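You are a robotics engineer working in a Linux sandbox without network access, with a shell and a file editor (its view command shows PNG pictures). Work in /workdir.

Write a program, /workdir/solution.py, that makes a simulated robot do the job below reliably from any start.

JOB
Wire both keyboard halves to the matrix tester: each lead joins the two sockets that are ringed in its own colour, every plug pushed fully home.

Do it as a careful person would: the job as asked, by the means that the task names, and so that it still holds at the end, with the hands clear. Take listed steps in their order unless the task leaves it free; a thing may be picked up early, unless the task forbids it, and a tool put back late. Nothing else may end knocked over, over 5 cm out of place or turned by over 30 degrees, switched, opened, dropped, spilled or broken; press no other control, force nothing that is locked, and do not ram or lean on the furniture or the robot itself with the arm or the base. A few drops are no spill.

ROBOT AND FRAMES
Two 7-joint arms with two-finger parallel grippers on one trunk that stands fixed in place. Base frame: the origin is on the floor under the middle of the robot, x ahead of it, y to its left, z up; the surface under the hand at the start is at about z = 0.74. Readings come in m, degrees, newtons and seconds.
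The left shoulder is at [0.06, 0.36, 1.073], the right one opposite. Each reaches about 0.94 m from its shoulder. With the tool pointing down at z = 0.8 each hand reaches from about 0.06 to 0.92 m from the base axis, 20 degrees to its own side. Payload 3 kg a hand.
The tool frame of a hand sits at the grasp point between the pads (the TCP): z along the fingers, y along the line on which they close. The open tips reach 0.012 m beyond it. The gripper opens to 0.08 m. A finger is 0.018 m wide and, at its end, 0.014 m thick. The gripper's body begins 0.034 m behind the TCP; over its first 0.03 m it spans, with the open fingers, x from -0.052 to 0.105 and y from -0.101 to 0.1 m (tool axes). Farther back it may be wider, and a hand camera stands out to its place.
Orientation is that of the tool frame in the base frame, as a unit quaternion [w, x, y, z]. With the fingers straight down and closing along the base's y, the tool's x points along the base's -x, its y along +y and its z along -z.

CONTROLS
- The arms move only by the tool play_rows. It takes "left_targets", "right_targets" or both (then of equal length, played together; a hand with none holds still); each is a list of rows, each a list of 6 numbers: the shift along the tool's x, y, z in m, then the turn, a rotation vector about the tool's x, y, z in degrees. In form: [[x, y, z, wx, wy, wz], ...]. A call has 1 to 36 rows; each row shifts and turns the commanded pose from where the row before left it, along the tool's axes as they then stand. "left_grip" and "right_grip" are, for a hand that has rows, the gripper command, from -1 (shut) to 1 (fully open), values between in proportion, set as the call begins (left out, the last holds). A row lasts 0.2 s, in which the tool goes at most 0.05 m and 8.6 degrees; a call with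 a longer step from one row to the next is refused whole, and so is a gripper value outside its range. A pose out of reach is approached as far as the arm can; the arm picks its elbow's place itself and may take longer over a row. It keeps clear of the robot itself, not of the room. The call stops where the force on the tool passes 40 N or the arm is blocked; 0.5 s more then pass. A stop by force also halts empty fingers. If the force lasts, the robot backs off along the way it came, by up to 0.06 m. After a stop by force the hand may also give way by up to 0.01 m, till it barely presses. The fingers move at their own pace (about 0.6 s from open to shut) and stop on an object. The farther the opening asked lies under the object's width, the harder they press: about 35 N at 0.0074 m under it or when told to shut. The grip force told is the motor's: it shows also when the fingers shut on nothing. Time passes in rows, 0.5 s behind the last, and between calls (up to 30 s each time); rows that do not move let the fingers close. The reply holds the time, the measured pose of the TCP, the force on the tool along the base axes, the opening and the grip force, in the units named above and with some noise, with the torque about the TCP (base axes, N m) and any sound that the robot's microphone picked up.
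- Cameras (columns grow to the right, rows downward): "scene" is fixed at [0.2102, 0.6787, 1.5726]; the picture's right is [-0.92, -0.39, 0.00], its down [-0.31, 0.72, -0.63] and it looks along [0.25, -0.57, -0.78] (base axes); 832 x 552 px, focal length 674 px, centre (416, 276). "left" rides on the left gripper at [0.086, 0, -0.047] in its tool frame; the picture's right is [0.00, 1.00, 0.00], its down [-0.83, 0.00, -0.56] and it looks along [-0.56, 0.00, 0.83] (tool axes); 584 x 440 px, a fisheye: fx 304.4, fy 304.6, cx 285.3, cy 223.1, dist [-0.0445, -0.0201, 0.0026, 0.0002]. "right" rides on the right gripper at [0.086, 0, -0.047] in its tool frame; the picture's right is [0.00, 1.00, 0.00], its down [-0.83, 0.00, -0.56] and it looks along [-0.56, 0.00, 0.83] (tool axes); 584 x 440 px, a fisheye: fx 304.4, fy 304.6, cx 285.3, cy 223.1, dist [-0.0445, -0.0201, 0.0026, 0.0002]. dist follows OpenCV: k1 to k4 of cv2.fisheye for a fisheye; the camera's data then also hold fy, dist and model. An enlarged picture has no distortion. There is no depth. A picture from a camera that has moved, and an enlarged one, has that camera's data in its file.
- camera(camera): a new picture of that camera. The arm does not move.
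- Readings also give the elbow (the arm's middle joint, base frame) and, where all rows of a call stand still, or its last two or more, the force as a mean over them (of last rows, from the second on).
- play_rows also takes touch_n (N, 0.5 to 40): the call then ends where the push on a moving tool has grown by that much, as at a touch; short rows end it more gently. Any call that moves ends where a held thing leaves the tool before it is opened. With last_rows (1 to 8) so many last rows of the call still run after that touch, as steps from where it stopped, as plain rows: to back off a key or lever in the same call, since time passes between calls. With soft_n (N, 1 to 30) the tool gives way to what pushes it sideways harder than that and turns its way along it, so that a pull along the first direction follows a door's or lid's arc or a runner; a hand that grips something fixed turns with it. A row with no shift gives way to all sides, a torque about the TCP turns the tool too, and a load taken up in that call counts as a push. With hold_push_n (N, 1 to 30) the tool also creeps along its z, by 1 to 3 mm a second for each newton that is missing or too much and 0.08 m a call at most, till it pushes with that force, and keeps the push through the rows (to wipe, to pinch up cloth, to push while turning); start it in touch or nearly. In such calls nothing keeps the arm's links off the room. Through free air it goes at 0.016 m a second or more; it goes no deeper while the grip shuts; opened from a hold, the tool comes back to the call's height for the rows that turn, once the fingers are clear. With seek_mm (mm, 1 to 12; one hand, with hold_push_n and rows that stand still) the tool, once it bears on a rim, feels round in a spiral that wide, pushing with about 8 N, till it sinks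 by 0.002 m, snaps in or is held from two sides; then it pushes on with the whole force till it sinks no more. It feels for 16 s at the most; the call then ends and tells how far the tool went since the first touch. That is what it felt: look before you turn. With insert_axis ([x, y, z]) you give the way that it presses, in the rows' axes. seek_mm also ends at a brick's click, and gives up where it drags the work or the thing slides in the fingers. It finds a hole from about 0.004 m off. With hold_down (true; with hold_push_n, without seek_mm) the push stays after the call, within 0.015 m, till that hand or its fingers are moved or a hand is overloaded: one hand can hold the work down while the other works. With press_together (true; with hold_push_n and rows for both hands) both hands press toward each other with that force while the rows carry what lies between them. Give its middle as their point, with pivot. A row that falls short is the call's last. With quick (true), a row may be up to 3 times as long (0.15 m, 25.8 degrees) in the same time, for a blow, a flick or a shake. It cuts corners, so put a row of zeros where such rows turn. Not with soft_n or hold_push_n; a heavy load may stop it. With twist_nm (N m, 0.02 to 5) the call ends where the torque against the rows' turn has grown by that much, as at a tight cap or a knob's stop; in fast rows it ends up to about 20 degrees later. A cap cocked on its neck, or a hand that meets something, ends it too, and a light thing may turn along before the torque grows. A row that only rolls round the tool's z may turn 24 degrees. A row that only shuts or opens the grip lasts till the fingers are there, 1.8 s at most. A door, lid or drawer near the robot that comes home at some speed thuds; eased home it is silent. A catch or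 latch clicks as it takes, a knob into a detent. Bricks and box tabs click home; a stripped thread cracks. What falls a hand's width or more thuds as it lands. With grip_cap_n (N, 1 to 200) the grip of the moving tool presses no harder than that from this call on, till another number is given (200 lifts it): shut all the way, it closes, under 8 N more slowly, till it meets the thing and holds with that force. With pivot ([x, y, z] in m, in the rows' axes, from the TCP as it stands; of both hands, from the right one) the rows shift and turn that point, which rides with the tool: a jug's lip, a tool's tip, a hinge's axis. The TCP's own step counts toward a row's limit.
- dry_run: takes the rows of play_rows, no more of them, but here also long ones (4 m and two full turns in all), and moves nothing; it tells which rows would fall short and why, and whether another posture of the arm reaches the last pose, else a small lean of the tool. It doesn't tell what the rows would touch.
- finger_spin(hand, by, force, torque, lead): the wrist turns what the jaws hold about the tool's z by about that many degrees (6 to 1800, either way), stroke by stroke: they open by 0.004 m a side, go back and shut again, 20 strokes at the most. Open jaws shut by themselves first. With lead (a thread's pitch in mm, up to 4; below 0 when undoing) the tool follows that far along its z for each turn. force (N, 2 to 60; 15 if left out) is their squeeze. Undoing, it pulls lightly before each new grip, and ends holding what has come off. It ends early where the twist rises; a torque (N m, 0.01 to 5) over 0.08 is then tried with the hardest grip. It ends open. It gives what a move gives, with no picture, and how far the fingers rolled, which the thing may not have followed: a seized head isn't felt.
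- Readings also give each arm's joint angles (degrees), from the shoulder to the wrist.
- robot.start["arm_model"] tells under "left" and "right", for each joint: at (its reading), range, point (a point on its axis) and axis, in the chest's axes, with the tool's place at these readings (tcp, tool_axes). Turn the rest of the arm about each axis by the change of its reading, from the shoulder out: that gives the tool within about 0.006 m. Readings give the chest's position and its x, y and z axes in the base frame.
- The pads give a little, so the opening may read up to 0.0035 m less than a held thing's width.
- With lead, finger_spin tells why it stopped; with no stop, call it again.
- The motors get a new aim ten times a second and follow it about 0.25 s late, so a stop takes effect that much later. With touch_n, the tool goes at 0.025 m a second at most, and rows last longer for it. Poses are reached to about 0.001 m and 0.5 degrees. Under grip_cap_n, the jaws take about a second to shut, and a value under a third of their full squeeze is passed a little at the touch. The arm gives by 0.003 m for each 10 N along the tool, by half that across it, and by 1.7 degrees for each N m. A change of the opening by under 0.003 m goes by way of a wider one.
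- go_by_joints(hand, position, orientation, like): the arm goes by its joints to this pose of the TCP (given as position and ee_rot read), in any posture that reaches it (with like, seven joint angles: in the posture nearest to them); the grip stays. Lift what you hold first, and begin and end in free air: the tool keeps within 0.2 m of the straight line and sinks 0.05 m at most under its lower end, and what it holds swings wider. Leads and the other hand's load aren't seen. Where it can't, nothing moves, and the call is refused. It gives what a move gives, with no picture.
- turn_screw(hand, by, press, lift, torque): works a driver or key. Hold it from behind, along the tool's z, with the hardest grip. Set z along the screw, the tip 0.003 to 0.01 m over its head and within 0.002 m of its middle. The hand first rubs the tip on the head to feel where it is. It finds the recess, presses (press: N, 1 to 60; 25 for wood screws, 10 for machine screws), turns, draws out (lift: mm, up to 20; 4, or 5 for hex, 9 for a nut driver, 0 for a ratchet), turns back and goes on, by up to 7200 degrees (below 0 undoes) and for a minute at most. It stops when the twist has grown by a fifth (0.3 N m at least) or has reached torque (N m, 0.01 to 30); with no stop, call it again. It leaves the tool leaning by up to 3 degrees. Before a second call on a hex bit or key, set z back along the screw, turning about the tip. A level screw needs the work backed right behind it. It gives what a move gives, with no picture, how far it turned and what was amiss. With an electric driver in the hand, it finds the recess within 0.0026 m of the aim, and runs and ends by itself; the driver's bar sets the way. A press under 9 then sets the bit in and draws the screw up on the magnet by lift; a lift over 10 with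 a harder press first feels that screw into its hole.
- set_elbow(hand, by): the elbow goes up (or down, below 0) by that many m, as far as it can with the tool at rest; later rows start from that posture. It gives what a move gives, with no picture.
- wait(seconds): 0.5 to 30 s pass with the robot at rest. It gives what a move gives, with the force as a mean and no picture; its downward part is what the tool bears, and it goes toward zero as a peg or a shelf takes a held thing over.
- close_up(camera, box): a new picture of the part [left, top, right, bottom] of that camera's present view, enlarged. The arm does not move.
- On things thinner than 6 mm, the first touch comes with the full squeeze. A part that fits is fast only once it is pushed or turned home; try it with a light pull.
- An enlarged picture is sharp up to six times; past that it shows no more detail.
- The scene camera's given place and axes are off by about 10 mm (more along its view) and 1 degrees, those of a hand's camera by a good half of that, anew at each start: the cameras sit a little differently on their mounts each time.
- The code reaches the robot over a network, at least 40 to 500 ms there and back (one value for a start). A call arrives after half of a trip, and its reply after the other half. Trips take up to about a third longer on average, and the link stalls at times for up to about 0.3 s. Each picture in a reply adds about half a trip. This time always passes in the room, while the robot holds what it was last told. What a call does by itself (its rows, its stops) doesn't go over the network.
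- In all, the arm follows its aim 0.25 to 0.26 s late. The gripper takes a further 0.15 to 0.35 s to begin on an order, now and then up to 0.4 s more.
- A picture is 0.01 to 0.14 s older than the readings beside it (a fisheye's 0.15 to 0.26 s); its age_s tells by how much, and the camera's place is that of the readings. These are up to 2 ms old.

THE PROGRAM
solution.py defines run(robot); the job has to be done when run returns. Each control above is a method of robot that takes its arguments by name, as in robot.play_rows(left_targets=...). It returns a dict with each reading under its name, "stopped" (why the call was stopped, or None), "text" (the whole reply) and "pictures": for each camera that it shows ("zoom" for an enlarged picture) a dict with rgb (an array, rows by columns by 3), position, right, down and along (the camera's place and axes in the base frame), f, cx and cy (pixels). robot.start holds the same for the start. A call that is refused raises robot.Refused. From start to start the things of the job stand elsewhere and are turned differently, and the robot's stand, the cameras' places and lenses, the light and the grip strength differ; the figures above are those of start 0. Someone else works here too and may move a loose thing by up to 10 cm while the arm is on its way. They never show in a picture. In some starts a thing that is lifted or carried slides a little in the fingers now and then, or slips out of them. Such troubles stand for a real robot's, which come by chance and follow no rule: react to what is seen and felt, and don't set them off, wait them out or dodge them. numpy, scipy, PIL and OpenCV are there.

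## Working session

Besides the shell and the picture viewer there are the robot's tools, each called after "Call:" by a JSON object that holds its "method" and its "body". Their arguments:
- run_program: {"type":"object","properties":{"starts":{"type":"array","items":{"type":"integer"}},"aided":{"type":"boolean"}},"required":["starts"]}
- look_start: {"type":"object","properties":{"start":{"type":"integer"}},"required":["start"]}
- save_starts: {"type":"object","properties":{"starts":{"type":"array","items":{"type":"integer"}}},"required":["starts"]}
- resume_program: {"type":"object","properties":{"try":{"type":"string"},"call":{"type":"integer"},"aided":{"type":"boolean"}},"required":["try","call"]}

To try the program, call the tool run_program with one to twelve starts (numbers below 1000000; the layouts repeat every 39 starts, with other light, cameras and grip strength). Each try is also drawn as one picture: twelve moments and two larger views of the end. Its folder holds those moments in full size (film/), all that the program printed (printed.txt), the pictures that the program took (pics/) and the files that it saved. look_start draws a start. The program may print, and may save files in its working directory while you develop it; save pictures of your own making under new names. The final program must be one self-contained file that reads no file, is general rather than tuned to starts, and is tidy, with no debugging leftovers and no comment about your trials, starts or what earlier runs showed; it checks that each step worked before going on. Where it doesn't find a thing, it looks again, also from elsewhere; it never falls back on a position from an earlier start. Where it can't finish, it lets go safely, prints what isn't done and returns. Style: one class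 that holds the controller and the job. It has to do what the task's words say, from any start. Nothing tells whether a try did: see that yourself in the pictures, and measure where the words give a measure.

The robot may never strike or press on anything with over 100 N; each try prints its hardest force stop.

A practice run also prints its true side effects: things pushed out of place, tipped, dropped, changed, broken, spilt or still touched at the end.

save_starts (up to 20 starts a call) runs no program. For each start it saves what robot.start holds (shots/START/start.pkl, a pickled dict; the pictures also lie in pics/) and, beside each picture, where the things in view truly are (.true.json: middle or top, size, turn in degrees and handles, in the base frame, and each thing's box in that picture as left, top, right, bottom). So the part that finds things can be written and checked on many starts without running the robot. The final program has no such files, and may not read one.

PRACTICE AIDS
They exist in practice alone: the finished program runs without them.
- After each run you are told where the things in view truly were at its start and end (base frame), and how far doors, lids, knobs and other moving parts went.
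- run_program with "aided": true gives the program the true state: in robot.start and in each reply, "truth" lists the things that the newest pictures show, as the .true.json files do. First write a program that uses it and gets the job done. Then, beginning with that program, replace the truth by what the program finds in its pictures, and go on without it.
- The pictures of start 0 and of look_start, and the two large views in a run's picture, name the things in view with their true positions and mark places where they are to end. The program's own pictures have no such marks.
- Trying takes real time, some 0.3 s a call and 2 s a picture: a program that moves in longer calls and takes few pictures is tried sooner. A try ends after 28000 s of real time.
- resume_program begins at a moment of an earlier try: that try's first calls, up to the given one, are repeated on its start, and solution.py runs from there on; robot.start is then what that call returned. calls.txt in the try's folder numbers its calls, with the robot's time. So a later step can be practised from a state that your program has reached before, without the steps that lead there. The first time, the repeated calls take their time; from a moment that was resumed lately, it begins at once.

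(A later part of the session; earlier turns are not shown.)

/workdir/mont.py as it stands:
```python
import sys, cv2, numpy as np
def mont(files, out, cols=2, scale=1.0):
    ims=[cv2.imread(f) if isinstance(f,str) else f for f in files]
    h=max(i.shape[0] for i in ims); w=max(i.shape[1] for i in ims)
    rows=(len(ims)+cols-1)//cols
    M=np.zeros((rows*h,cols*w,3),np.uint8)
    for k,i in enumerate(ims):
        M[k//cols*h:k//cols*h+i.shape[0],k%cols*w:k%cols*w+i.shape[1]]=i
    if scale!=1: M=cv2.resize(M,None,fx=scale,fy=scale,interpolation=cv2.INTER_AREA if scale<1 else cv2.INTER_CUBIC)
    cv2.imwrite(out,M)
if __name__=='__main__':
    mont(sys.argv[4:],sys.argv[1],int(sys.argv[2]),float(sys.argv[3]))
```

View /workdir/view/a.png

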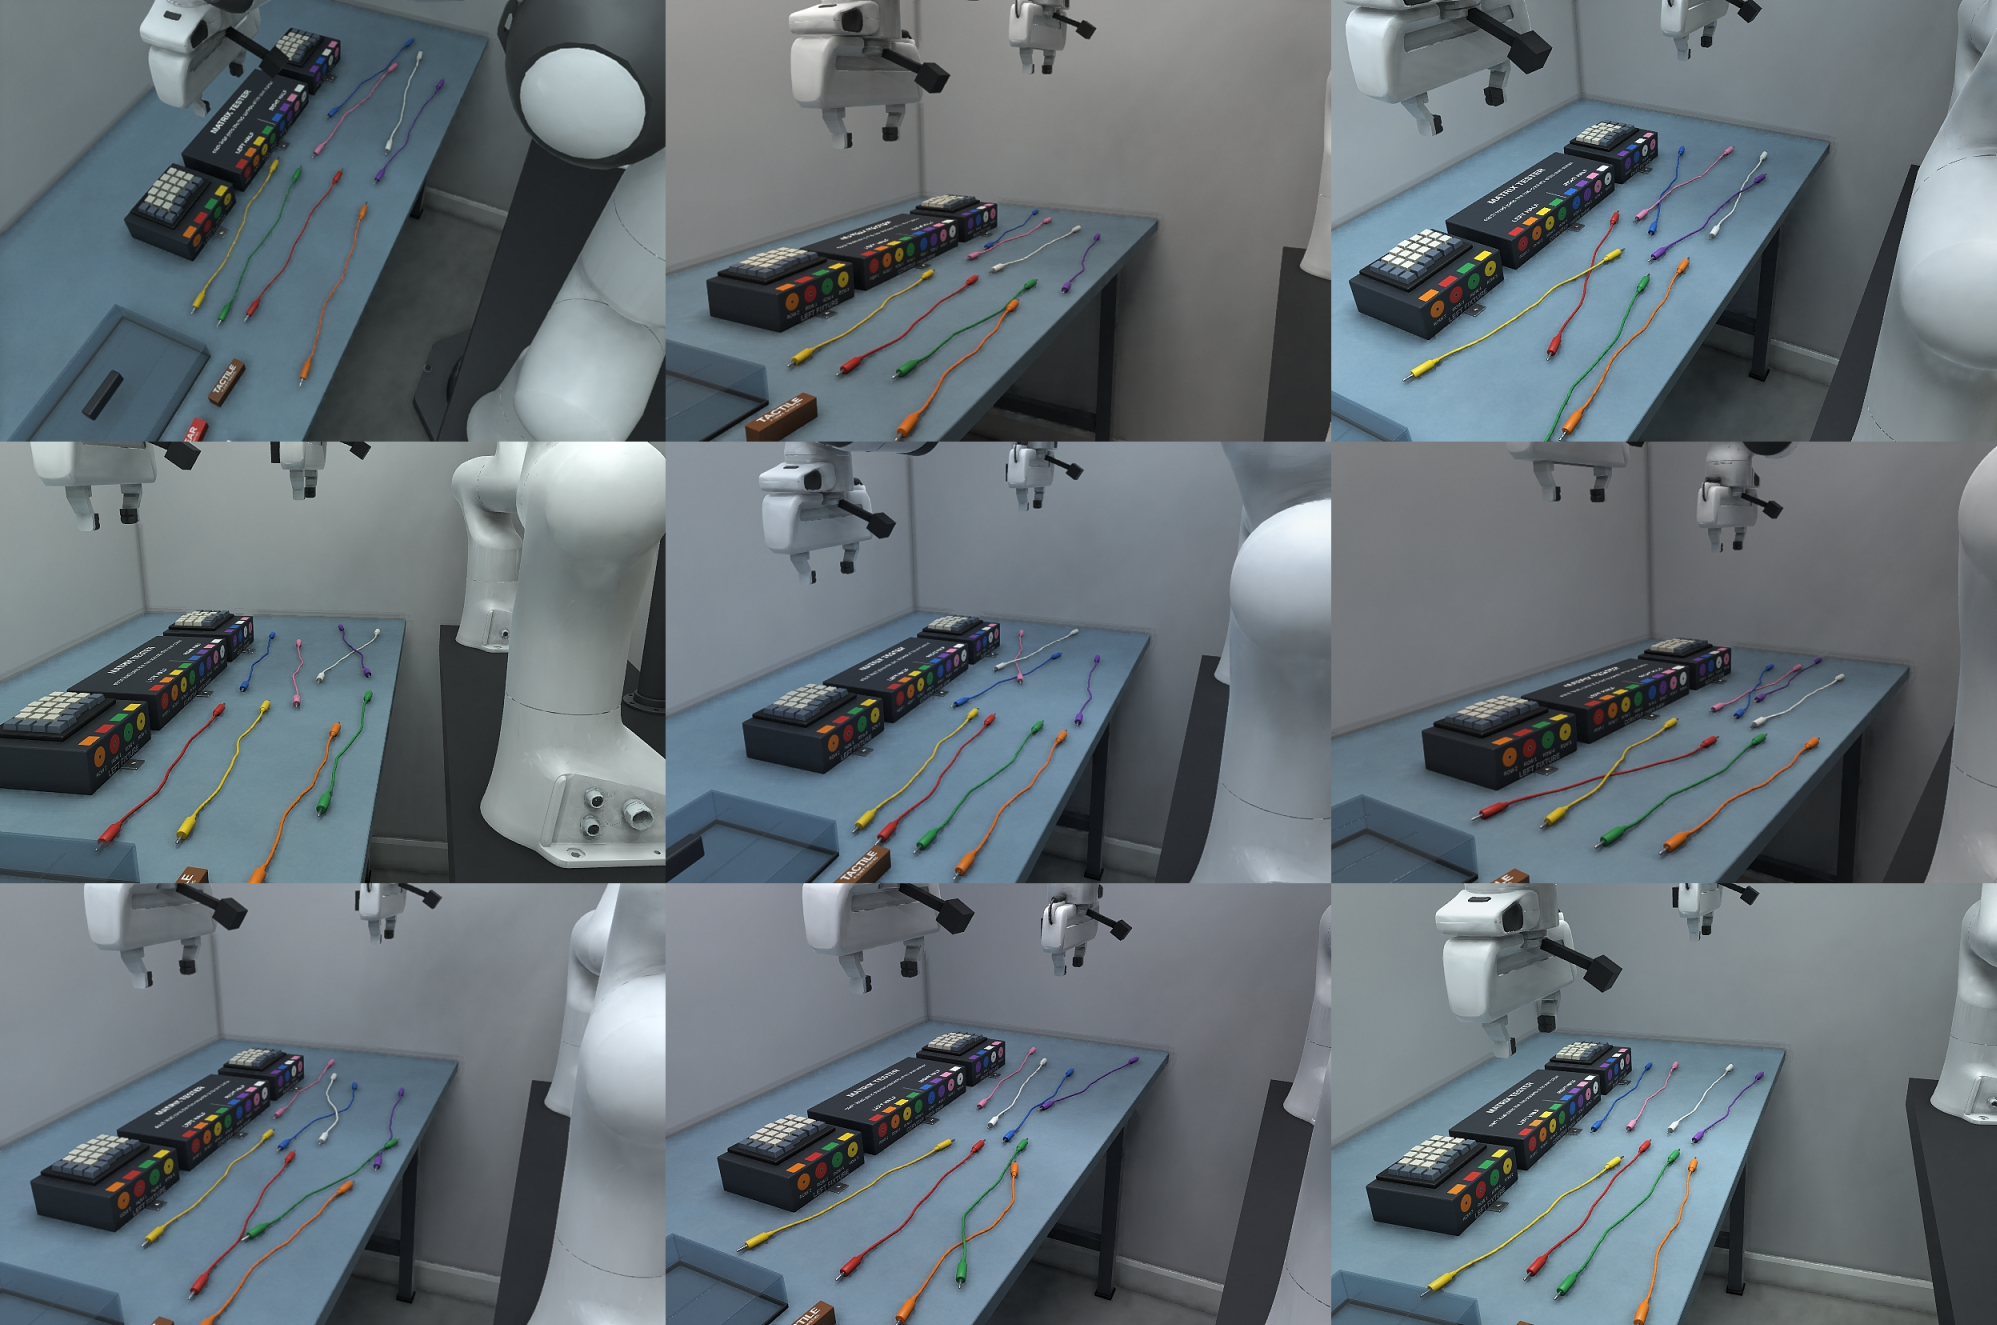

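View /workdir/view/b.png

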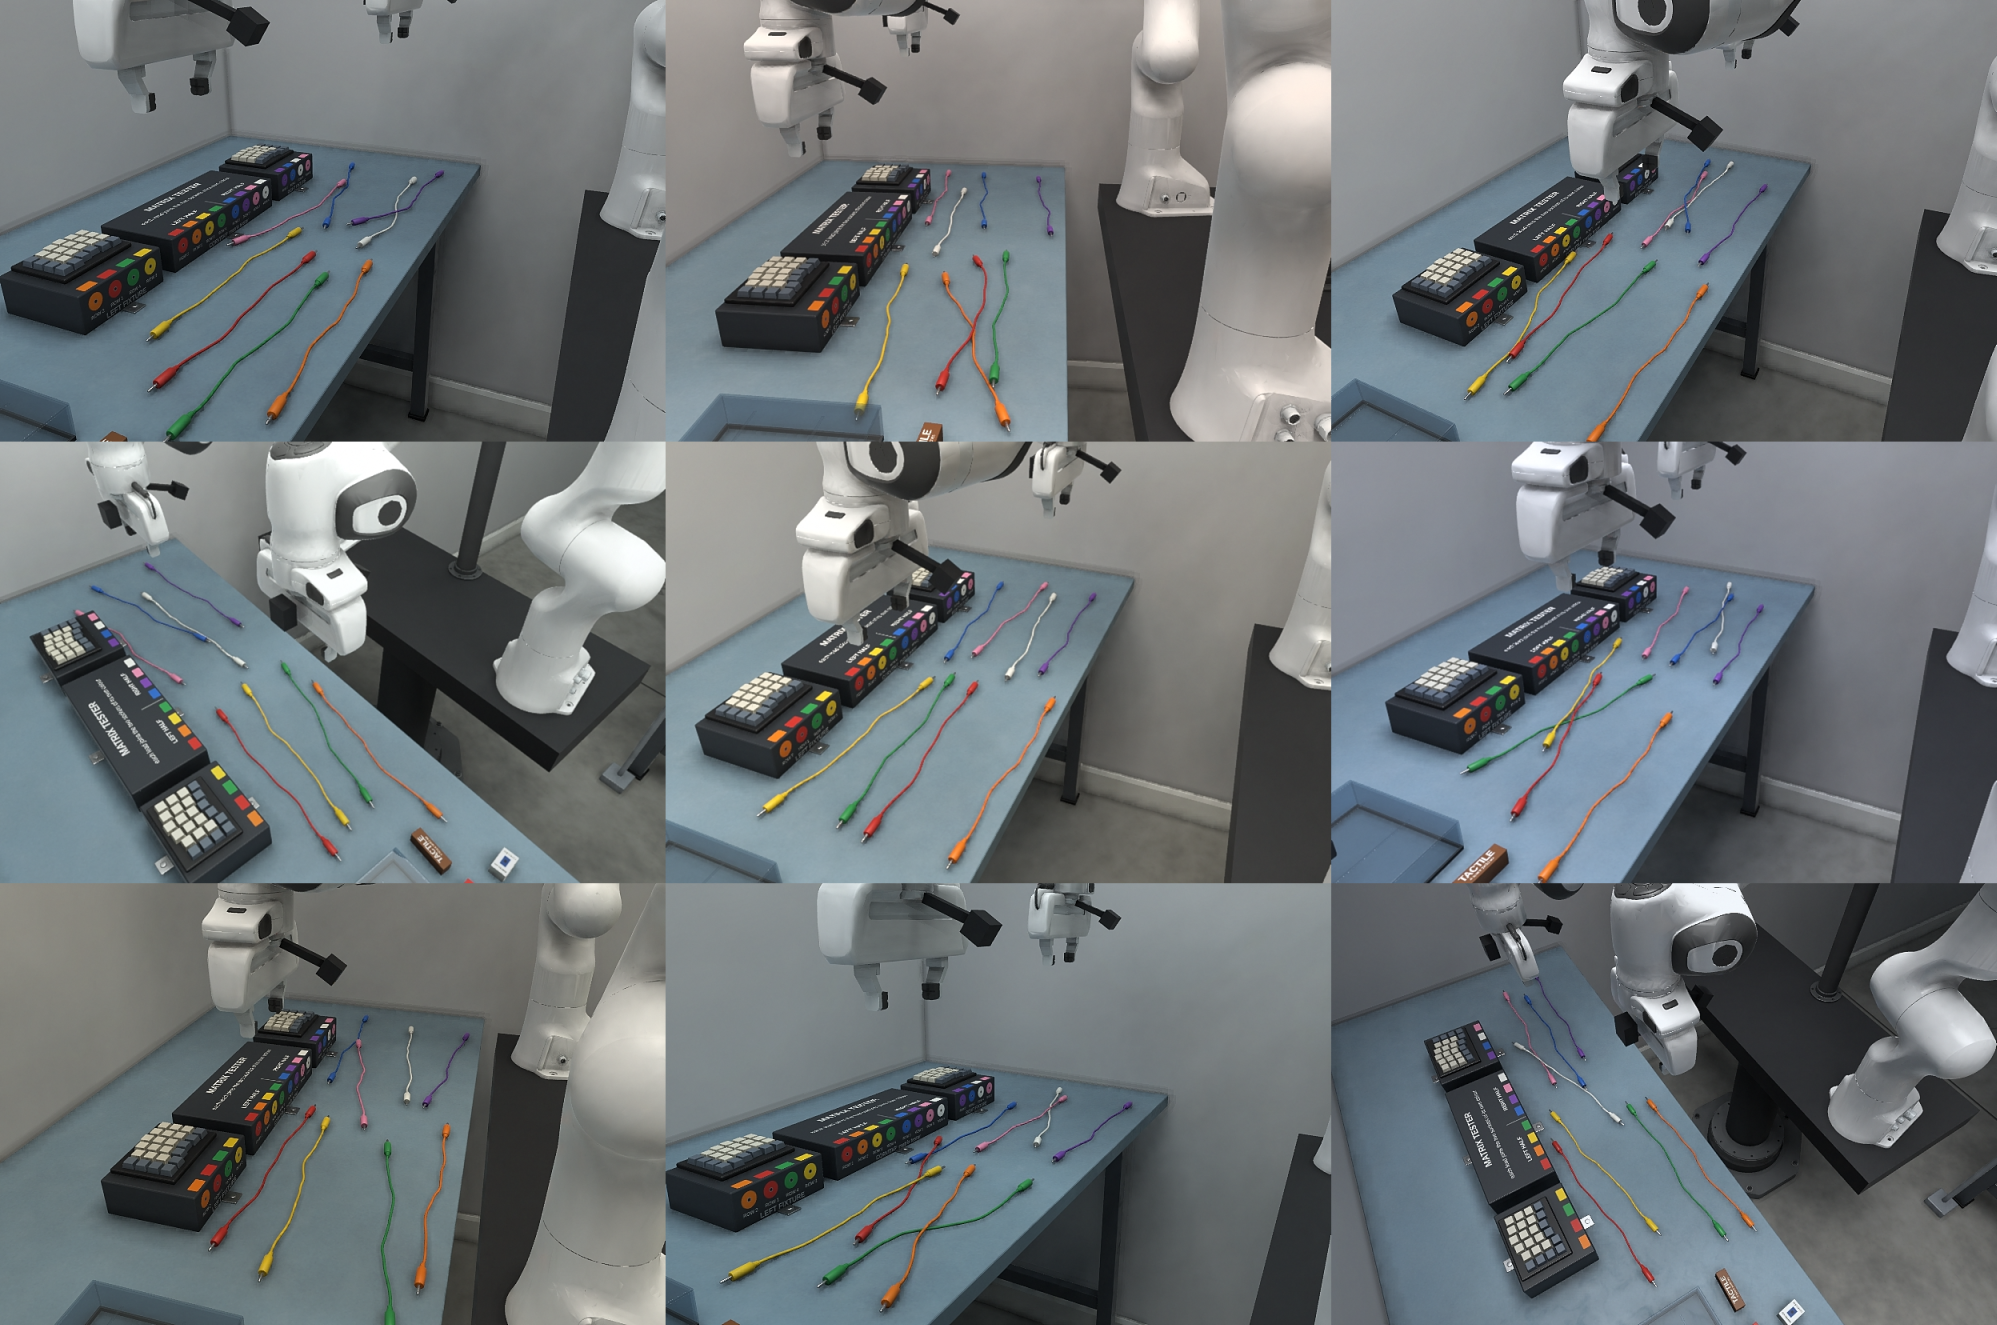

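```bash
cd /workdir; python3 mont.py view/a.png 4 0.85 shots/{1,2,3,4,5,6}/pics/000_{right,left}.png
python3 - <<'E'
import json,glob,pickle
for s in range(20):
    d=pickle.load(open(f'shots/{s}/start.pkl','rb'))
    th=json.load(open(f'shots/{s}/pics/000_scene.true.json'))['things']
    print(s,d['left_position'],d['right_position'],d['chest position'],d['left_ee_rot'], [ (p['f'],p['cx'],p['cy'],p.get('dist')) for k,p in d['pictures'].items() if k=='left'])
    print('    ',' '.join(f"{t['name'][0]}({t['centre'][0]:.2f},{t['centre'][1]:.2f},{t['centre'][2]:.3f},{t['yaw']:.0f})" for t in th if 'plug' in t['name']))
E
```

```text
0 [0.605, 0.1971, 1.0983] [0.6023, -0.3139, 1.1059] [0.0002, 0.0001, 1.0728] [0.0, 0.0, 1.0, 0.0] [(304.4, 285.3, 223.1, array([-0.0445, -0.0201,  0.0026,  0.0002]))]
     r(0.51,-0.01,0.746,-2) r(0.52,0.34,0.746,-2) o(0.43,0.05,0.746,6) o(0.39,0.40,0.746,6) y(0.65,0.01,0.746,5) y(0.62,0.36,0.746,5) g(0.59,0.02,0.746,2) g(0.56,0.36,0.746,5) b(0.61,-0.19,0.746,-12) b(0.53,-0.53,0.746,-12)
1 [0.6268, 0.268, 1.0158] [0.6168, -0.2462, 1.1019] [0.0, -0.0, 1.073] [0.0, 0.0, 1.0, 0.0] [(304.4, 285.3, 223.1, array([-0.0445, -0.0201,  0.0026,  0.0002]))]
     r(0.64,-0.01,0.746,3) r(0.62,0.34,0.746,3) o(0.52,0.07,0.746,5) o(0.48,0.42,0.746,9) y(0.72,-0.00,0.746,5) y(0.69,0.34,0.746,5) g(0.54,-0.04,0.746,-3) g(0.55,0.31,0.746,-3) b(0.71,-0.21,0.746,6) b(0.75,-0.56,0.746,6)
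2 [0.5451, 0.376, 1.0913] [0.5238, -0.1488, 1.0339] [-0.0001, -0.0, 1.073] [0.0, 0.0, 1.0, 0.0] [(304.4, 285.3, 223.1, array([-0.0445, -0.0201,  0.0026,  0.0002]))]
     r(0.61,-0.00,0.746,18) r(0.51,0.33,0.746,17) o(0.44,0.08,0.746,3) o(0.41,0.43,0.746,3) y(0.55,0.10,0.746,-101) y(0.64,0.44,0.746,-14) g(0.47,0.15,0.746,8) g(0.42,0.49,0.746,8) b(0.53,0.00,0.746,17) b(0.64,-0.33,0.746,16)
3 [0.5583, 0.3059, 1.0514] [0.4061, -0.0614, 1.0675] [-0.0001, 0.0001, 1.073] [0.0, 0.0, 1.0, 0.0] [(304.4, 285.3, 223.1, array([-0.0445, -0.0201,  0.0026,  0.0002]))]
     r(0.51,0.12,0.746,-1) r(0.51,0.47,0.746,0) o(0.32,0.17,0.746,-4) o(0.34,0.52,0.746,-4) y(0.44,0.10,0.746,1) y(0.44,0.45,0.746,1) g(0.29,0.03,0.746,-3) g(0.30,0.38,0.746,-3) b(0.50,0.02,0.746,6) b(0.54,-0.33,0.746,6)
4 [0.6656, 0.1876, 1.0099] [0.536, -0.3442, 1.0778] [-0.0, -0.0002, 1.073] [0.0, 0.0, 1.0, 0.0] [(304.4, 285.3, 223.1, array([-0.0445, -0.0201,  0.0026,  0.0002]))]
     r(0.47,0.04,0.746,5) r(0.47,0.39,0.746,1) o(0.34,0.06,0.746,-2) o(0.36,0.41,0.746,-2) y(0.51,0.03,0.746,1) y(0.50,0.38,0.746,1) g(0.39,0.04,0.746,-1) g(0.41,0.38,0.746,-4) b(0.56,-0.01,0.746,-14) b(0.47,-0.35,0.746,-14)
5 [0.5931, 0.2458, 1.1072] [0.602, -0.224, 1.0196] [-0.0, 0.0002, 1.0731] [0.0, 0.0, 1.0, 0.0] [(304.4, 285.3, 223.1, array([-0.0445, -0.0201,  0.0026,  0.0002]))]
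     r(0.47,0.11,0.746,-11) r(0.58,0.44,0.746,-10) o(0.33,0.05,0.746,-6) o(0.36,0.40,0.746,-6) y(0.56,0.07,0.746,2) y(0.51,0.42,0.746,2) g(0.40,0.07,0.746,-4) g(0.43,0.42,0.746,-4) b(0.48,-0.02,0.746,7) b(0.56,-0.36,0.746,3)
6 [0.5834, 0.2822, 1.0953] [0.4639, -0.2568, 1.0846] [-0.0001, 0.0, 1.0728] [0.0, 0.0, 1.0, 0.0] [(304.4, 285.3, 223.1, array([-0.0445, -0.0201,  0.0026,  0.0002]))]
     r(0.53,0.06,0.746,5) r(0.50,0.41,0.746,5) o(0.41,0.13,0.746,-15) o(0.46,0.47,0.746,-4) y(0.61,-0.01,0.746,-1) y(0.61,0.34,0.746,-1) g(0.38,-0.05,0.746,174) g(0.49,0.28,0.746,-19) b(0.56,0.02,0.746,-4) b(0.54,-0.32,0.746,15)
7 [0.5654, 0.2962, 1.0802] [0.5295, -0.2126, 1.0072] [-0.0001, -0.0, 1.073] [0.0, 0.0, 1.0, 0.0] [(304.4, 285.3, 223.1, array([-0.0445, -0.0201,  0.0026,  0.0002]))]
     r(0.58,0.06,0.746,1) r(0.57,0.41,0.746,1) o(0.49,0.10,0.746,22) o(0.47,0.44,0.746,7) y(0.64,0.08,0.746,-13) y(0.72,0.42,0.746,-14) g(0.52,0.02,0.746,4) g(0.45,0.36,0.746,-61) b(0.55,0.01,0.746,2) b(0.56,-0.34,0.746,2)
8 [0.6328, 0.297, 1.0347] [0.5913, -0.3185, 1.0671] [-0.0001, 0.0001, 1.073] [0.0, 0.0, 1.0, 0.0] [(304.4, 285.3, 223.1, array([-0.0445, -0.0201,  0.0026,  0.0002]))]
     r(0.61,-0.02,0.746,-4) r(0.64,0.33,0.746,-4) o(0.52,0.02,0.746,3) o(0.49,0.37,0.746,5) y(0.64,0.05,0.746,-16) y(0.73,0.39,0.746,-16) g(0.56,0.00,0.746,-5) g(0.59,0.35,0.746,-5) b(0.73,-0.07,0.746,2) b(0.74,-0.42,0.746,2)
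9 [0.5679, 0.3116, 1.059] [0.4985, -0.2018, 1.0716] [0.0002, -0.0001, 1.073] [0.0, 0.0, 1.0, 0.0] [(304.4, 285.3, 223.1, array([-0.0445, -0.0201,  0.0026,  0.0002]))]
     r(0.55,0.03,0.746,-3) r(0.57,0.38,0.746,-3) o(0.46,0.02,0.746,4) o(0.43,0.37,0.746,4) y(0.62,-0.05,0.746,-7) y(0.64,0.30,0.746,1) g(0.51,0.09,0.746,3) g(0.51,0.44,0.746,-1) b(0.58,-0.11,0.746,14) b(0.67,-0.45,0.746,14)
10 [0.609, 0.1633, 1.0004] [0.5945, -0.3473, 1.0776] [-0.0001, -0.0, 1.0731] [0.0, 0.0, 1.0, 0.0] [(304.4, 285.3, 223.1, array([-0.0445, -0.0201,  0.0026,  0.0002]))]
     r(0.41,-0.00,0.746,24) r(0.40,0.34,0.746,-9) o(0.45,0.07,0.746,16) o(0.32,0.39,0.746,22) y(0.52,0.04,0.746,6) y(0.48,0.39,0.746,6) g(0.36,-0.03,0.746,3) g(0.34,0.32,0.746,5) b(0.41,-0.18,0.746,7) b(0.46,-0.52,0.746,7)
11 [0.5075, 0.2101, 1.0547] [0.5553, -0.3148, 1.0757] [-0.0, 0.0001, 1.073] [-0.001, 0.001, 1.0, 0.0] [(304.4, 285.3, 223.1, array([-0.0445, -0.0201,  0.0026,  0.0002]))]
     r(0.73,-0.08,0.746,7) r(0.69,0.27,0.746,5) o(0.49,0.00,0.746,-2) o(0.50,0.35,0.746,-2) y(0.76,0.01,0.746,6) y(0.70,0.35,0.746,5) g(0.61,-0.03,0.746,-6) g(0.65,0.32,0.746,-6) b(0.60,-0.18,0.746,23) b(0.69,-0.52,0.746,-173)
12 [0.5109, 0.1894, 1.0289] [0.5753, -0.2313, 1.0177] [0.0002, -0.0, 1.0729] [0.0, 0.001, 1.0, 0.0] [(304.4, 285.3, 223.1, array([-0.0445, -0.0201,  0.0026,  0.0002]))]
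     r(0.60,0.01,0.746,-2) r(0.61,0.36,0.746,-2) o(0.41,0.08,0.746,-11) o(0.43,0.43,0.746,1) y(0.52,-0.01,0.746,-7) y(0.56,0.34,0.746,-7) g(0.42,-0.01,0.746,-13) g(0.50,0.33,0.746,-13) b(0.51,-0.21,0.746,18) b(0.62,-0.54,0.746,18)
13 [0.6183, 0.2242, 1.0022] [0.5547, -0.2835, 1.0091] [0.0001, -0.0002, 1.0728] [0.0, 0.0, 1.0, 0.0] [(304.4, 285.3, 223.1, array([-0.0445, -0.0201,  0.0026,  0.0002]))]
     r(0.61,-0.03,0.746,2) r(0.60,0.32,0.746,2) o(0.47,-0.03,0.746,-2) o(0.48,0.32,0.746,-2) y(0.69,-0.01,0.746,-9) y(0.74,0.34,0.746,-9) g(0.66,-0.03,0.746,3) g(0.64,0.32,0.746,3) b(0.70,-0.11,0.746,5) b(0.73,-0.46,0.746,5)
14 [0.571, 0.2378, 1.0481] [0.6449, -0.2505, 1.0398] [0.0, 0.0002, 1.0729] [0.0, 0.0, 1.0, 0.0] [(304.4, 285.3, 223.1, array([-0.0445, -0.0201,  0.0026,  0.0002]))]
     r(0.70,0.01,0.746,5) r(0.62,0.35,0.746,12) o(0.54,0.08,0.746,1) o(0.53,0.43,0.746,1) y(0.74,-0.13,0.746,11) y(0.67,0.21,0.746,-73) g(0.62,-0.02,0.746,-19) g(0.73,0.31,0.746,-20) b(0.60,-0.11,0.746,2) b(0.61,-0.46,0.746,-82)
15 [0.4772, 0.1942, 0.9993] [0.636, -0.2313, 1.0796] [-0.0001, -0.0, 1.0732] [0.0, 0.001, 1.0, 0.0] [(304.4, 285.3, 223.1, array([-0.0445, -0.0201,  0.0026,  0.0002]))]
     r(0.48,-0.00,0.746,-3) r(0.49,0.35,0.746,-3) o(0.23,-0.00,0.746,0) o(0.23,0.35,0.746,0) y(0.44,0.03,0.746,4) y(0.41,0.38,0.746,4) g(0.32,0.08,0.746,12) g(0.25,0.42,0.746,11) b(0.48,-0.14,0.746,1) b(0.49,-0.49,0.746,1)
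16 [0.5296, 0.227, 1.0596] [0.5905, -0.3089, 1.0658] [0.0, -0.0, 1.073] [0.0, 0.0, 1.0, 0.0] [(304.4, 285.3, 223.1, array([-0.0445, -0.0201,  0.0026,  0.0002]))]
     r(0.73,-0.11,0.747,-64) r(0.62,0.22,0.746,15) o(0.61,-0.02,0.746,14) o(0.51,0.31,0.746,16) y(0.66,0.01,0.746,-92) y(0.69,0.35,0.746,-5) g(0.51,-0.02,0.746,-4) g(0.59,0.31,0.746,1) b(0.71,-0.02,0.746,2) b(0.72,-0.37,0.746,5)
17 [0.5042, 0.1782, 1.0695] [0.6064, -0.2032, 1.0106] [0.0, 0.0001, 1.0731] [0.0, 0.0, 1.0, 0.0] [(304.4, 285.3, 223.1, array([-0.0445, -0.0201,  0.0026,  0.0002]))]
     r(0.70,0.07,0.746,4) r(0.66,0.42,0.746,6) o(0.46,0.08,0.746,5) o(0.43,0.43,0.746,4) y(0.67,-0.01,0.746,10) y(0.60,0.34,0.746,10) g(0.51,0.07,0.746,-1) g(0.49,0.42,0.746,2) b(0.57,-0.06,0.746,1) b(0.58,-0.41,0.746,1)
18 [0.525, 0.2116, 1.0009] [0.6655, -0.2035, 1.0465] [-0.0, 0.0002, 1.0729] [0.0, 0.0, 1.0, 0.0] [(304.4, 285.3, 223.1, array([-0.0445, -0.0201,  0.0026,  0.0002]))]
     r(0.59,0.06,0.746,4) r(0.56,0.41,0.746,4) o(0.55,0.17,0.746,12) o(0.47,0.51,0.746,12) y(0.68,0.07,0.746,0) y(0.67,0.42,0.746,1) g(0.45,0.04,0.746,-8) g(0.50,0.39,0.746,-8) b(0.58,-0.15,0.746,13) b(0.66,-0.49,0.746,13)
19 [0.5083, 0.1989, 1.0476] [0.608, -0.2906, 1.0082] [0.0001, 0.0001, 1.073] [0.0, 0.001, 1.0, 0.0] [(304.4, 285.3, 223.1, array([-0.0445, -0.0201,  0.0026,  0.0002]))]
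     r(0.57,0.09,0.746,-14) r(0.58,0.43,0.746,-13) o(0.45,0.02,0.746,-2) o(0.46,0.37,0.746,-2) y(0.69,0.10,0.746,4) y(0.66,0.45,0.746,4) g(0.53,0.10,0.746,-14) g(0.62,0.44,0.746,-15) b(0.68,-0.16,0.746,-14) b(0.60,-0.50,0.746,-14)
```

View /workdir/view/a.png

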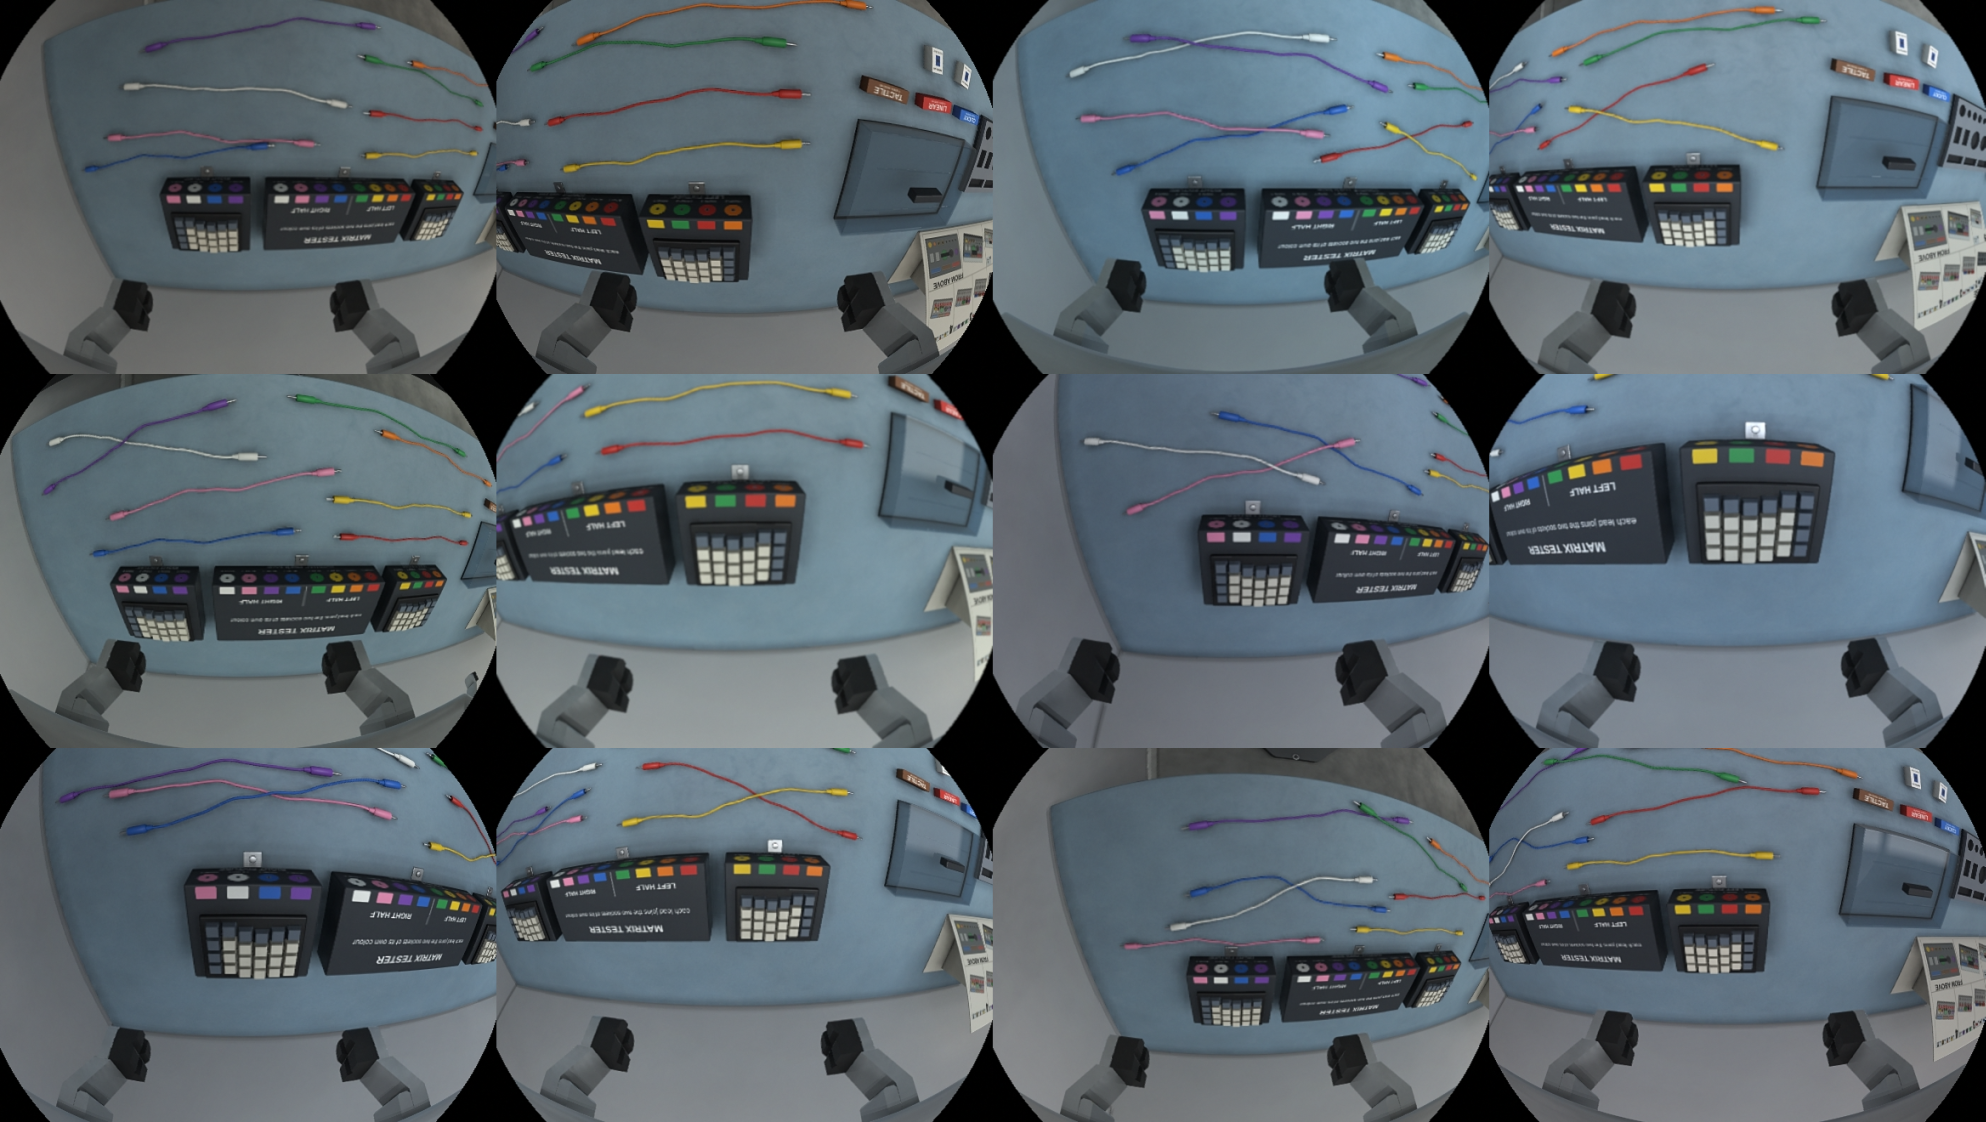

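```bash
cd /workdir; cat > lib.py <<'E'
import numpy as np, cv2, json, pickle, time
from scipy.spatial.transform import Rotation as Rot
def quatR(q): return Rot.from_quat([q[1],q[2],q[3],q[0]]).as_matrix()
DOWN=np.diag([-1.,1,-1])
def toolR(yaw=0,pitch=0,roll=0):
    # yaw about base z; pitch>0: fingers lean forward
    return Rot.from_euler('z',yaw,degrees=True).as_matrix()@Rot.from_euler('y',-pitch,degrees=True).as_matrix()@Rot.from_euler('x',roll,degrees=True).as_matrix()@DOWN
class Cam:
    def __init__(s,d):
        s.p=np.array(d['position'],float); s.R=np.array([d['right'],d['down'],d['along']],float).T
        u,_,vt=np.linalg.svd(s.R); s.R=u@vt
        s.fx=d['f']; s.fy=d.get('fy',d['f']); s.cx=d['cx']; s.cy=d['cy']
        s.k=np.array(d['dist']) if d.get('model')=='fisheye' else None
        s.rgb=d.get('rgb')
    def proj(s,P):
        q=(np.asarray(P,float)-s.p)@s.R
        if s.k is None: return np.stack([s.fx*q[...,0]/q[...,2]+s.cx,s.fy*q[...,1]/q[...,2]+s.cy],-1)
        r=np.hypot(q[...,0],q[...,1]); t=np.arctan2(r,q[...,2]); t2=t*t
        td=t*(1+t2*(s.k[0]+t2*(s.k[1]+t2*(s.k[2]+t2*s.k[3]))))/np.maximum(r,1e-12)
        return np.stack([s.fx*q[...,0]*td+s.cx,s.fy*q[...,1]*td+s.cy],-1)
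    def ray(s,uv):
        uv=np.asarray(uv,float); x=(uv[...,0]-s.cx)/s.fx; y=(uv[...,1]-s.cy)/s.fy
        if s.k is None: d=np.stack([x,y,np.ones_like(x)],-1)
        else:
            td=np.hypot(x,y); t=td.copy()
            for _ in range(12):
                t2=t*t; t=td/(1+t2*(s.k[0]+t2*(s.k[1]+t2*(s.k[2]+t2*s.k[3]))))
            k=np.sin(t)/np.maximum(td,1e-12); d=np.stack([x*k,y*k,np.cos(t)],-1)
        d=d@s.R.T
        return d/np.linalg.norm(d,axis=-1,keepdims=True)
    def onz(s,uv,z):
        d=s.ray(uv); return s.p+d*((z-s.p[2])/d[...,2])[...,None]
def loadcam(png):
    d=json.load(open(png[:-4]+'.json')); d['rgb']=cv2.imread(png)[...,::-1].copy(); return Cam(d)
E
python3 - <<'E'
import sys; sys.path.insert(0,'/workdir')
from lib import *
c=loadcam('/workdir/shots/0/pics/000_left.png')
for z in (0.78,0.79,0.8): print(c.onz([[256,178],[284,178],[312,178],[340,178]],z).round(4))
c=loadcam('/workdir/shots/0/pics/000_right.png')
print(c.onz([[244,171],[272,170],[300,170],[328,170],[385,173]],0.79).round(4))
E
```

```text
[[0.6953 0.1574 0.78  ]
 [0.6956 0.1947 0.78  ]
 [0.6954 0.2319 0.78  ]
 [0.6948 0.2698 0.78  ]]
[[0.6905 0.1584 0.79  ]
 [0.6908 0.1947 0.79  ]
 [0.6906 0.231  0.79  ]
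 [0.69   0.2678 0.79  ]]
[[0.6857 0.1595 0.8   ]
 [0.6859 0.1948 0.8   ]
 [0.6858 0.23   0.8   ]
 [0.6852 0.2658 0.8   ]]
[[ 0.6799 -0.369   0.79  ]
 [ 0.6789 -0.3321  0.79  ]
 [ 0.6789 -0.2956  0.79  ]
 [ 0.6784 -0.2587  0.79  ]
 [ 0.6802 -0.1791  0.79  ]]
```

```bash
cd /workdir; cat > devlib.py <<'E'
class Dev:
    def __init__(s,robot):
        s.r=robot; s.last=dict(robot.start); s.log=[]
    def note(s,rep,tag=''):
        s.last.update({k:v for k,v in rep.items() if k!='pictures'}); return rep
    def pose(s,h): return np.array(s.last[h+'_position'],float),quatR(s.last[h+'_ee_rot'])
    def rows(s,p0,R0,p,R,step=0.04,turn=8.0,nmin=1):
        rv=Rot.from_matrix(R0.T@R).as_rotvec()
        n=max(nmin,int(np.ceil(max(np.linalg.norm(p-p0)/step,np.degrees(np.linalg.norm(rv))/turn))))
        out=[]
        for i in range(n):
            Ri=R0@Rot.from_rotvec(rv*i/n).as_matrix()
            out.append([float(v) for v in np.r_[Ri.T@(p-p0)/n,np.degrees(rv)/n]])
        return out
    def play(s,h,rows,grip=None,show=True,**kw):
        a={h+'_targets':rows}
        if grip is not None: a[h+'_grip']=grip
        t=time.time()
        rep=s.note(s.r.play_rows(**a,**kw))
        if show: print('t=%.1f'%rep['time_s'],h,rep[h+'_position'],rep[h+'_ee_rot'],'F',rep[h+'_force'],'T',rep[h+'_wrist_torque'],'w',rep[h+'_width'],rep[h+'_grip_force'],'stop',rep['stopped'],list(rep.get('pictures',{})),'%.1fs'%(time.time()-t))
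        return rep
    def move(s,h,p,R,grip=None,step=0.04,nmin=1,**kw):
        rows=s.rows(*s.pose(h),np.array(p,float),R,step,nmin=nmin)
        for i in range(0,len(rows),36): rep=s.play(h,rows[i:i+36],grip,**kw)
        return rep
    def pic(s,c,box=None):
        t=time.time()
        rep=s.note(s.r.camera(camera=c) if box is None else s.r.close_up(camera=c,box=box))
        print('pic',c,box,'%.1fs'%(time.time()-t),[(k,v['rgb'].shape,v.get('f'),v.get('age_s')) for k,v in rep['pictures'].items()])
        return rep
E
cat > body.py <<'E'
def run(robot):
    import os
    print(os.getcwd(), os.cpu_count(), [a for a in dir(robot) if not a.startswith('_')])
    d=Dev(robot)
    print('truth0',[t['name'] for t in robot.start.get('truth',[])])
    rep=d.move('left',[0.60,0.21,0.86],toolR())
    print(rep['text']); print(rep.keys())
    rep=d.pic('left'); print(rep['text']); print(rep.get('truth'))
    rep=d.pic('left',[200,100,380,280]); print(rep['text']); print(rep.get('truth'))
    d.move('left',[0.62,0.21,0.80],toolR())
    rep=d.pic('left'); print([t['name'] for t in rep.get('truth',[])])
    rep=d.pic('left',[190,230,380,380]); print(rep.get('truth'))
    rep=d.pic('left',[240,280,340,355]); print(rep.get('truth'))
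    d.pic('scene',[180,60,480,260])
    d.move('left',[0.62,0.21,0.90],toolR())
    d.move('left',[0.56,0.36,0.86],toolR(90))
    rep=d.pic('left'); print([t['name'] for t in rep.get('truth',[])])
    rep=d.pic('left',[200,150,380,300])
    d.pic('scene')
    d.move('left',[0.60,0.30,0.90],toolR(0))
    d.move('right',[0.62,-0.06,0.83],toolR(0))
    rep=d.pic('right'); print([t['name'] for t in rep.get('truth',[])])
    rep=d.pic('right',[100,180,480,380])
    d.move('right',[0.62,-0.31,0.83],toolR(0))
    rep=d.pic('right'); print([t['name'] for t in rep.get('truth',[])])
    d.move('right',[0.60,-0.2,0.95],toolR(90))
    d.move('left',[0.60,0.1,0.90],toolR(0),grip=-0.6)
    rep=d.pic('right')
    rep=d.pic('right',[150,250,430,440])
    print(robot.dry_run(left_targets=[[0,0,0,0,0,-170]])['text'])
    print(robot.dry_run(left_targets=[[-0.3,0,0.13,0,0,0]]))
E
cat lib.py devlib.py body.py > solution.py
```

```text
(no output)
```

Call:
{"method": "run_program", "body": {"starts": [0], "aided": true}}

```text
start 0: the program ran to its end; ended at 20 s after 25 calls; force stops 0; side effects: none; picture: runs/003_start0/film.png
truly, at the start (base frame, m): red lead middle [0.518, 0.162, 0.743]; red plug middle [0.514, -0.013, 0.746], turned -2.0 degrees; red plug middle [0.523, 0.337, 0.746], turned -2.0 degrees; orange lead middle [0.41, 0.226, 0.743]; orange plug middle [0.43, 0.052, 0.746], turned 6.0 degrees; orange plug middle [0.39, 0.4, 0.746], turned 6.0 degrees; yellow lead middle [0.633, 0.187, 0.743]; yellow plug middle [0.65, 0.013, 0.746], turned 5.0 degrees; yellow plug middle [0.617, 0.361, 0.746], turned 5.0 degrees; green lead middle [0.579, 0.19, 0.743]; green plug middle [0.594, 0.016, 0.746], turned 2.0 degrees; green plug middle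 [0.563, 0.364, 0.746], turned 5.0 degrees; blue lead middle [0.57, -0.359, 0.743]; blue plug middle [0.606, -0.188, 0.746], turned -12.0 degrees; blue plug middle [0.533, -0.531, 0.746], turned -12.0 degrees; purple lead middle [0.421, -0.221, 0.743]
truly, at the end (base frame, m): red lead middle [0.518, 0.162, 0.743]; red plug middle [0.514, -0.013, 0.746], turned -2.0 degrees; red plug middle [0.523, 0.337, 0.746], turned -2.0 degrees; orange lead middle [0.41, 0.226, 0.743]; orange plug middle [0.43, 0.052, 0.746], turned 6.0 degrees; orange plug middle [0.39, 0.4, 0.746], turned 6.0 degrees; yellow lead middle [0.633, 0.187, 0.743]; yellow plug middle [0.65, 0.013, 0.746], turned 5.0 degrees; yellow plug middle [0.617, 0.361, 0.746], turned 5.0 degrees; green lead middle [0.579, 0.19, 0.743]; green plug middle [0.594, 0.016, 0.746], turned 2.0 degrees; green plug middle [0.563, 0.364, 0.746], turned 5.0 degrees; blue lead middle [0.57, -0.359, 0.743]; blue plug middle [0.606, -0.188, 0.746], turned -12.0 degrees; purple lead middle [0.421, -0.221, 0.743]; purple plug middle [0.435, -0.046, 0.746], turned -5.0 degrees
truth': [{'name': 'red lead', 'centre': [0.518, 0.162, 0.743], 'corners': [[0.514, 0.01, 0.746], [0.523, 0.314, 0.746], [0.523, 0.314, 0.746], [0.514, 0.01, 0.746]], 'top_z': 0.746}, {'name': 'red plug', 'centre': [0.514, -0.013, 0.746], 'size': [0.012, 0.012, 0.05], 'yaw': -2.0, 'tilt': 90, 'foot_top_z': [0.74, 0.752]}, {'name': 'red plug', 'centre': [0.523, 0.337, 0.746], 'size': [0.012, 0.012, 0.05], 'yaw': -2.0, 'tilt': 90, 'foot_top_z': [0.74, 0.752]}, {'name': 'orange lead', 'centre': [0.41, 0.226, 0.743], 'corners': [[0.427, 0.075, 0.746], [0.393, 0.377, 0.746], [0.393, 0.377, 0.746], [0.427, 0.075, 0.746]], 'top_z': 0.746}, {'name': 'orange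 plug', 'centre': [0.43, 0.052, 0.746], 'size': [0.012, 0.012, 0.05], 'yaw': 6.0, 'tilt': 90, 'foot_top_z': [0.74, 0.752]}, {'name': 'orange plug', 'centre': [0.39, 0.4, 0.746], 'size': [0.012, 0.012, 0.05], 'yaw': 6.0, 'tilt': 90, 'foot_top_z': [0.74, 0.752]}, {'name': 'yellow lead', 'centre': [0.633, 0.187, 0.743], 'corners': [[0.648, 0.036, 0.746], [0.619, 0.338, 0.746], [0.619, 0.338, 0.746], [0.648, 0.036, 0.746]], 'top_z': 0.746}, {'name': 'yellow plug', 'centre': [0.65, 0.013, 0.746], 'size': [0.012, 0.012, 0.05], 'yaw': 5.0, 'tilt': 90, 'foot_top_z': [0.74, 0.752]}, {'name': 'yellow plug', 'centre': [0.617, 0.361, 0.746], 'size': [0.012, 0.012, 0.05], 'yaw': 5.0, 'tilt': 90, 'foot_top_z': [0.74, 0.752]}, {'name': 'green lead', 'centre': [0.579, 0.19, 0.743], 'corners': [[0.592, 0.039, 0.746], [0.565, 0.341, 0.746], [0.565, 0.341, 0.746], [0.592, 0.039, 0.746]], 'top_z': 0.746}, {'name': 'green plug', 'centre': [0.594, 0.016, 0.746], 'size': [0.012, 0.012, 0.05], 'yaw': 2.0, 'tilt': 90, 'foot_top_z': [0.74, 0.752]}, {'name': 'green plug', 'centre': [0.563, 0.364, 0.746], 'size': [0.012, 0.012, 0.05], 'yaw': 5.0, 'tilt': 90, 'foot_top_z': [0.74, 0.752]}, {'name': 'blue lead', 'centre': [0.57, -0.359, 0.743], 'corners': [[0.601, -0.211, 0.746], [0.601, -0.211, 0.746], [0.538, -0.508, 0.746], [0.538, -0.508, 0.746]], 'top_z': 0.746}, {'name': 'blue plug', 'centre': [0.606, -0.188, 0.746], 'size': [0.012, 0.012, 0.05], 'yaw': -12.0, 'tilt': 90, 'foot_top_z': [0.74, 0.752]}, {'name': 'purple lead', 'centre': [0.421, -0.221, 0.743], 'corners': [[0.433, -0.069, 0.746], [0.433, -0.069, 0.746], [0.41, -0.372, 0.746], [0.41, -0.372, 0.746]], 'top_z': 0.746}, {'name': 'purple plug', 'centre': [0.435, -0.046, 0.746], 'size': [0.012, 0.012, 0.05], 'yaw': -5.0, 'tilt': 90, 'foot_top_z':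 [0.74, 0.752]}], 'pictures': {}}
```

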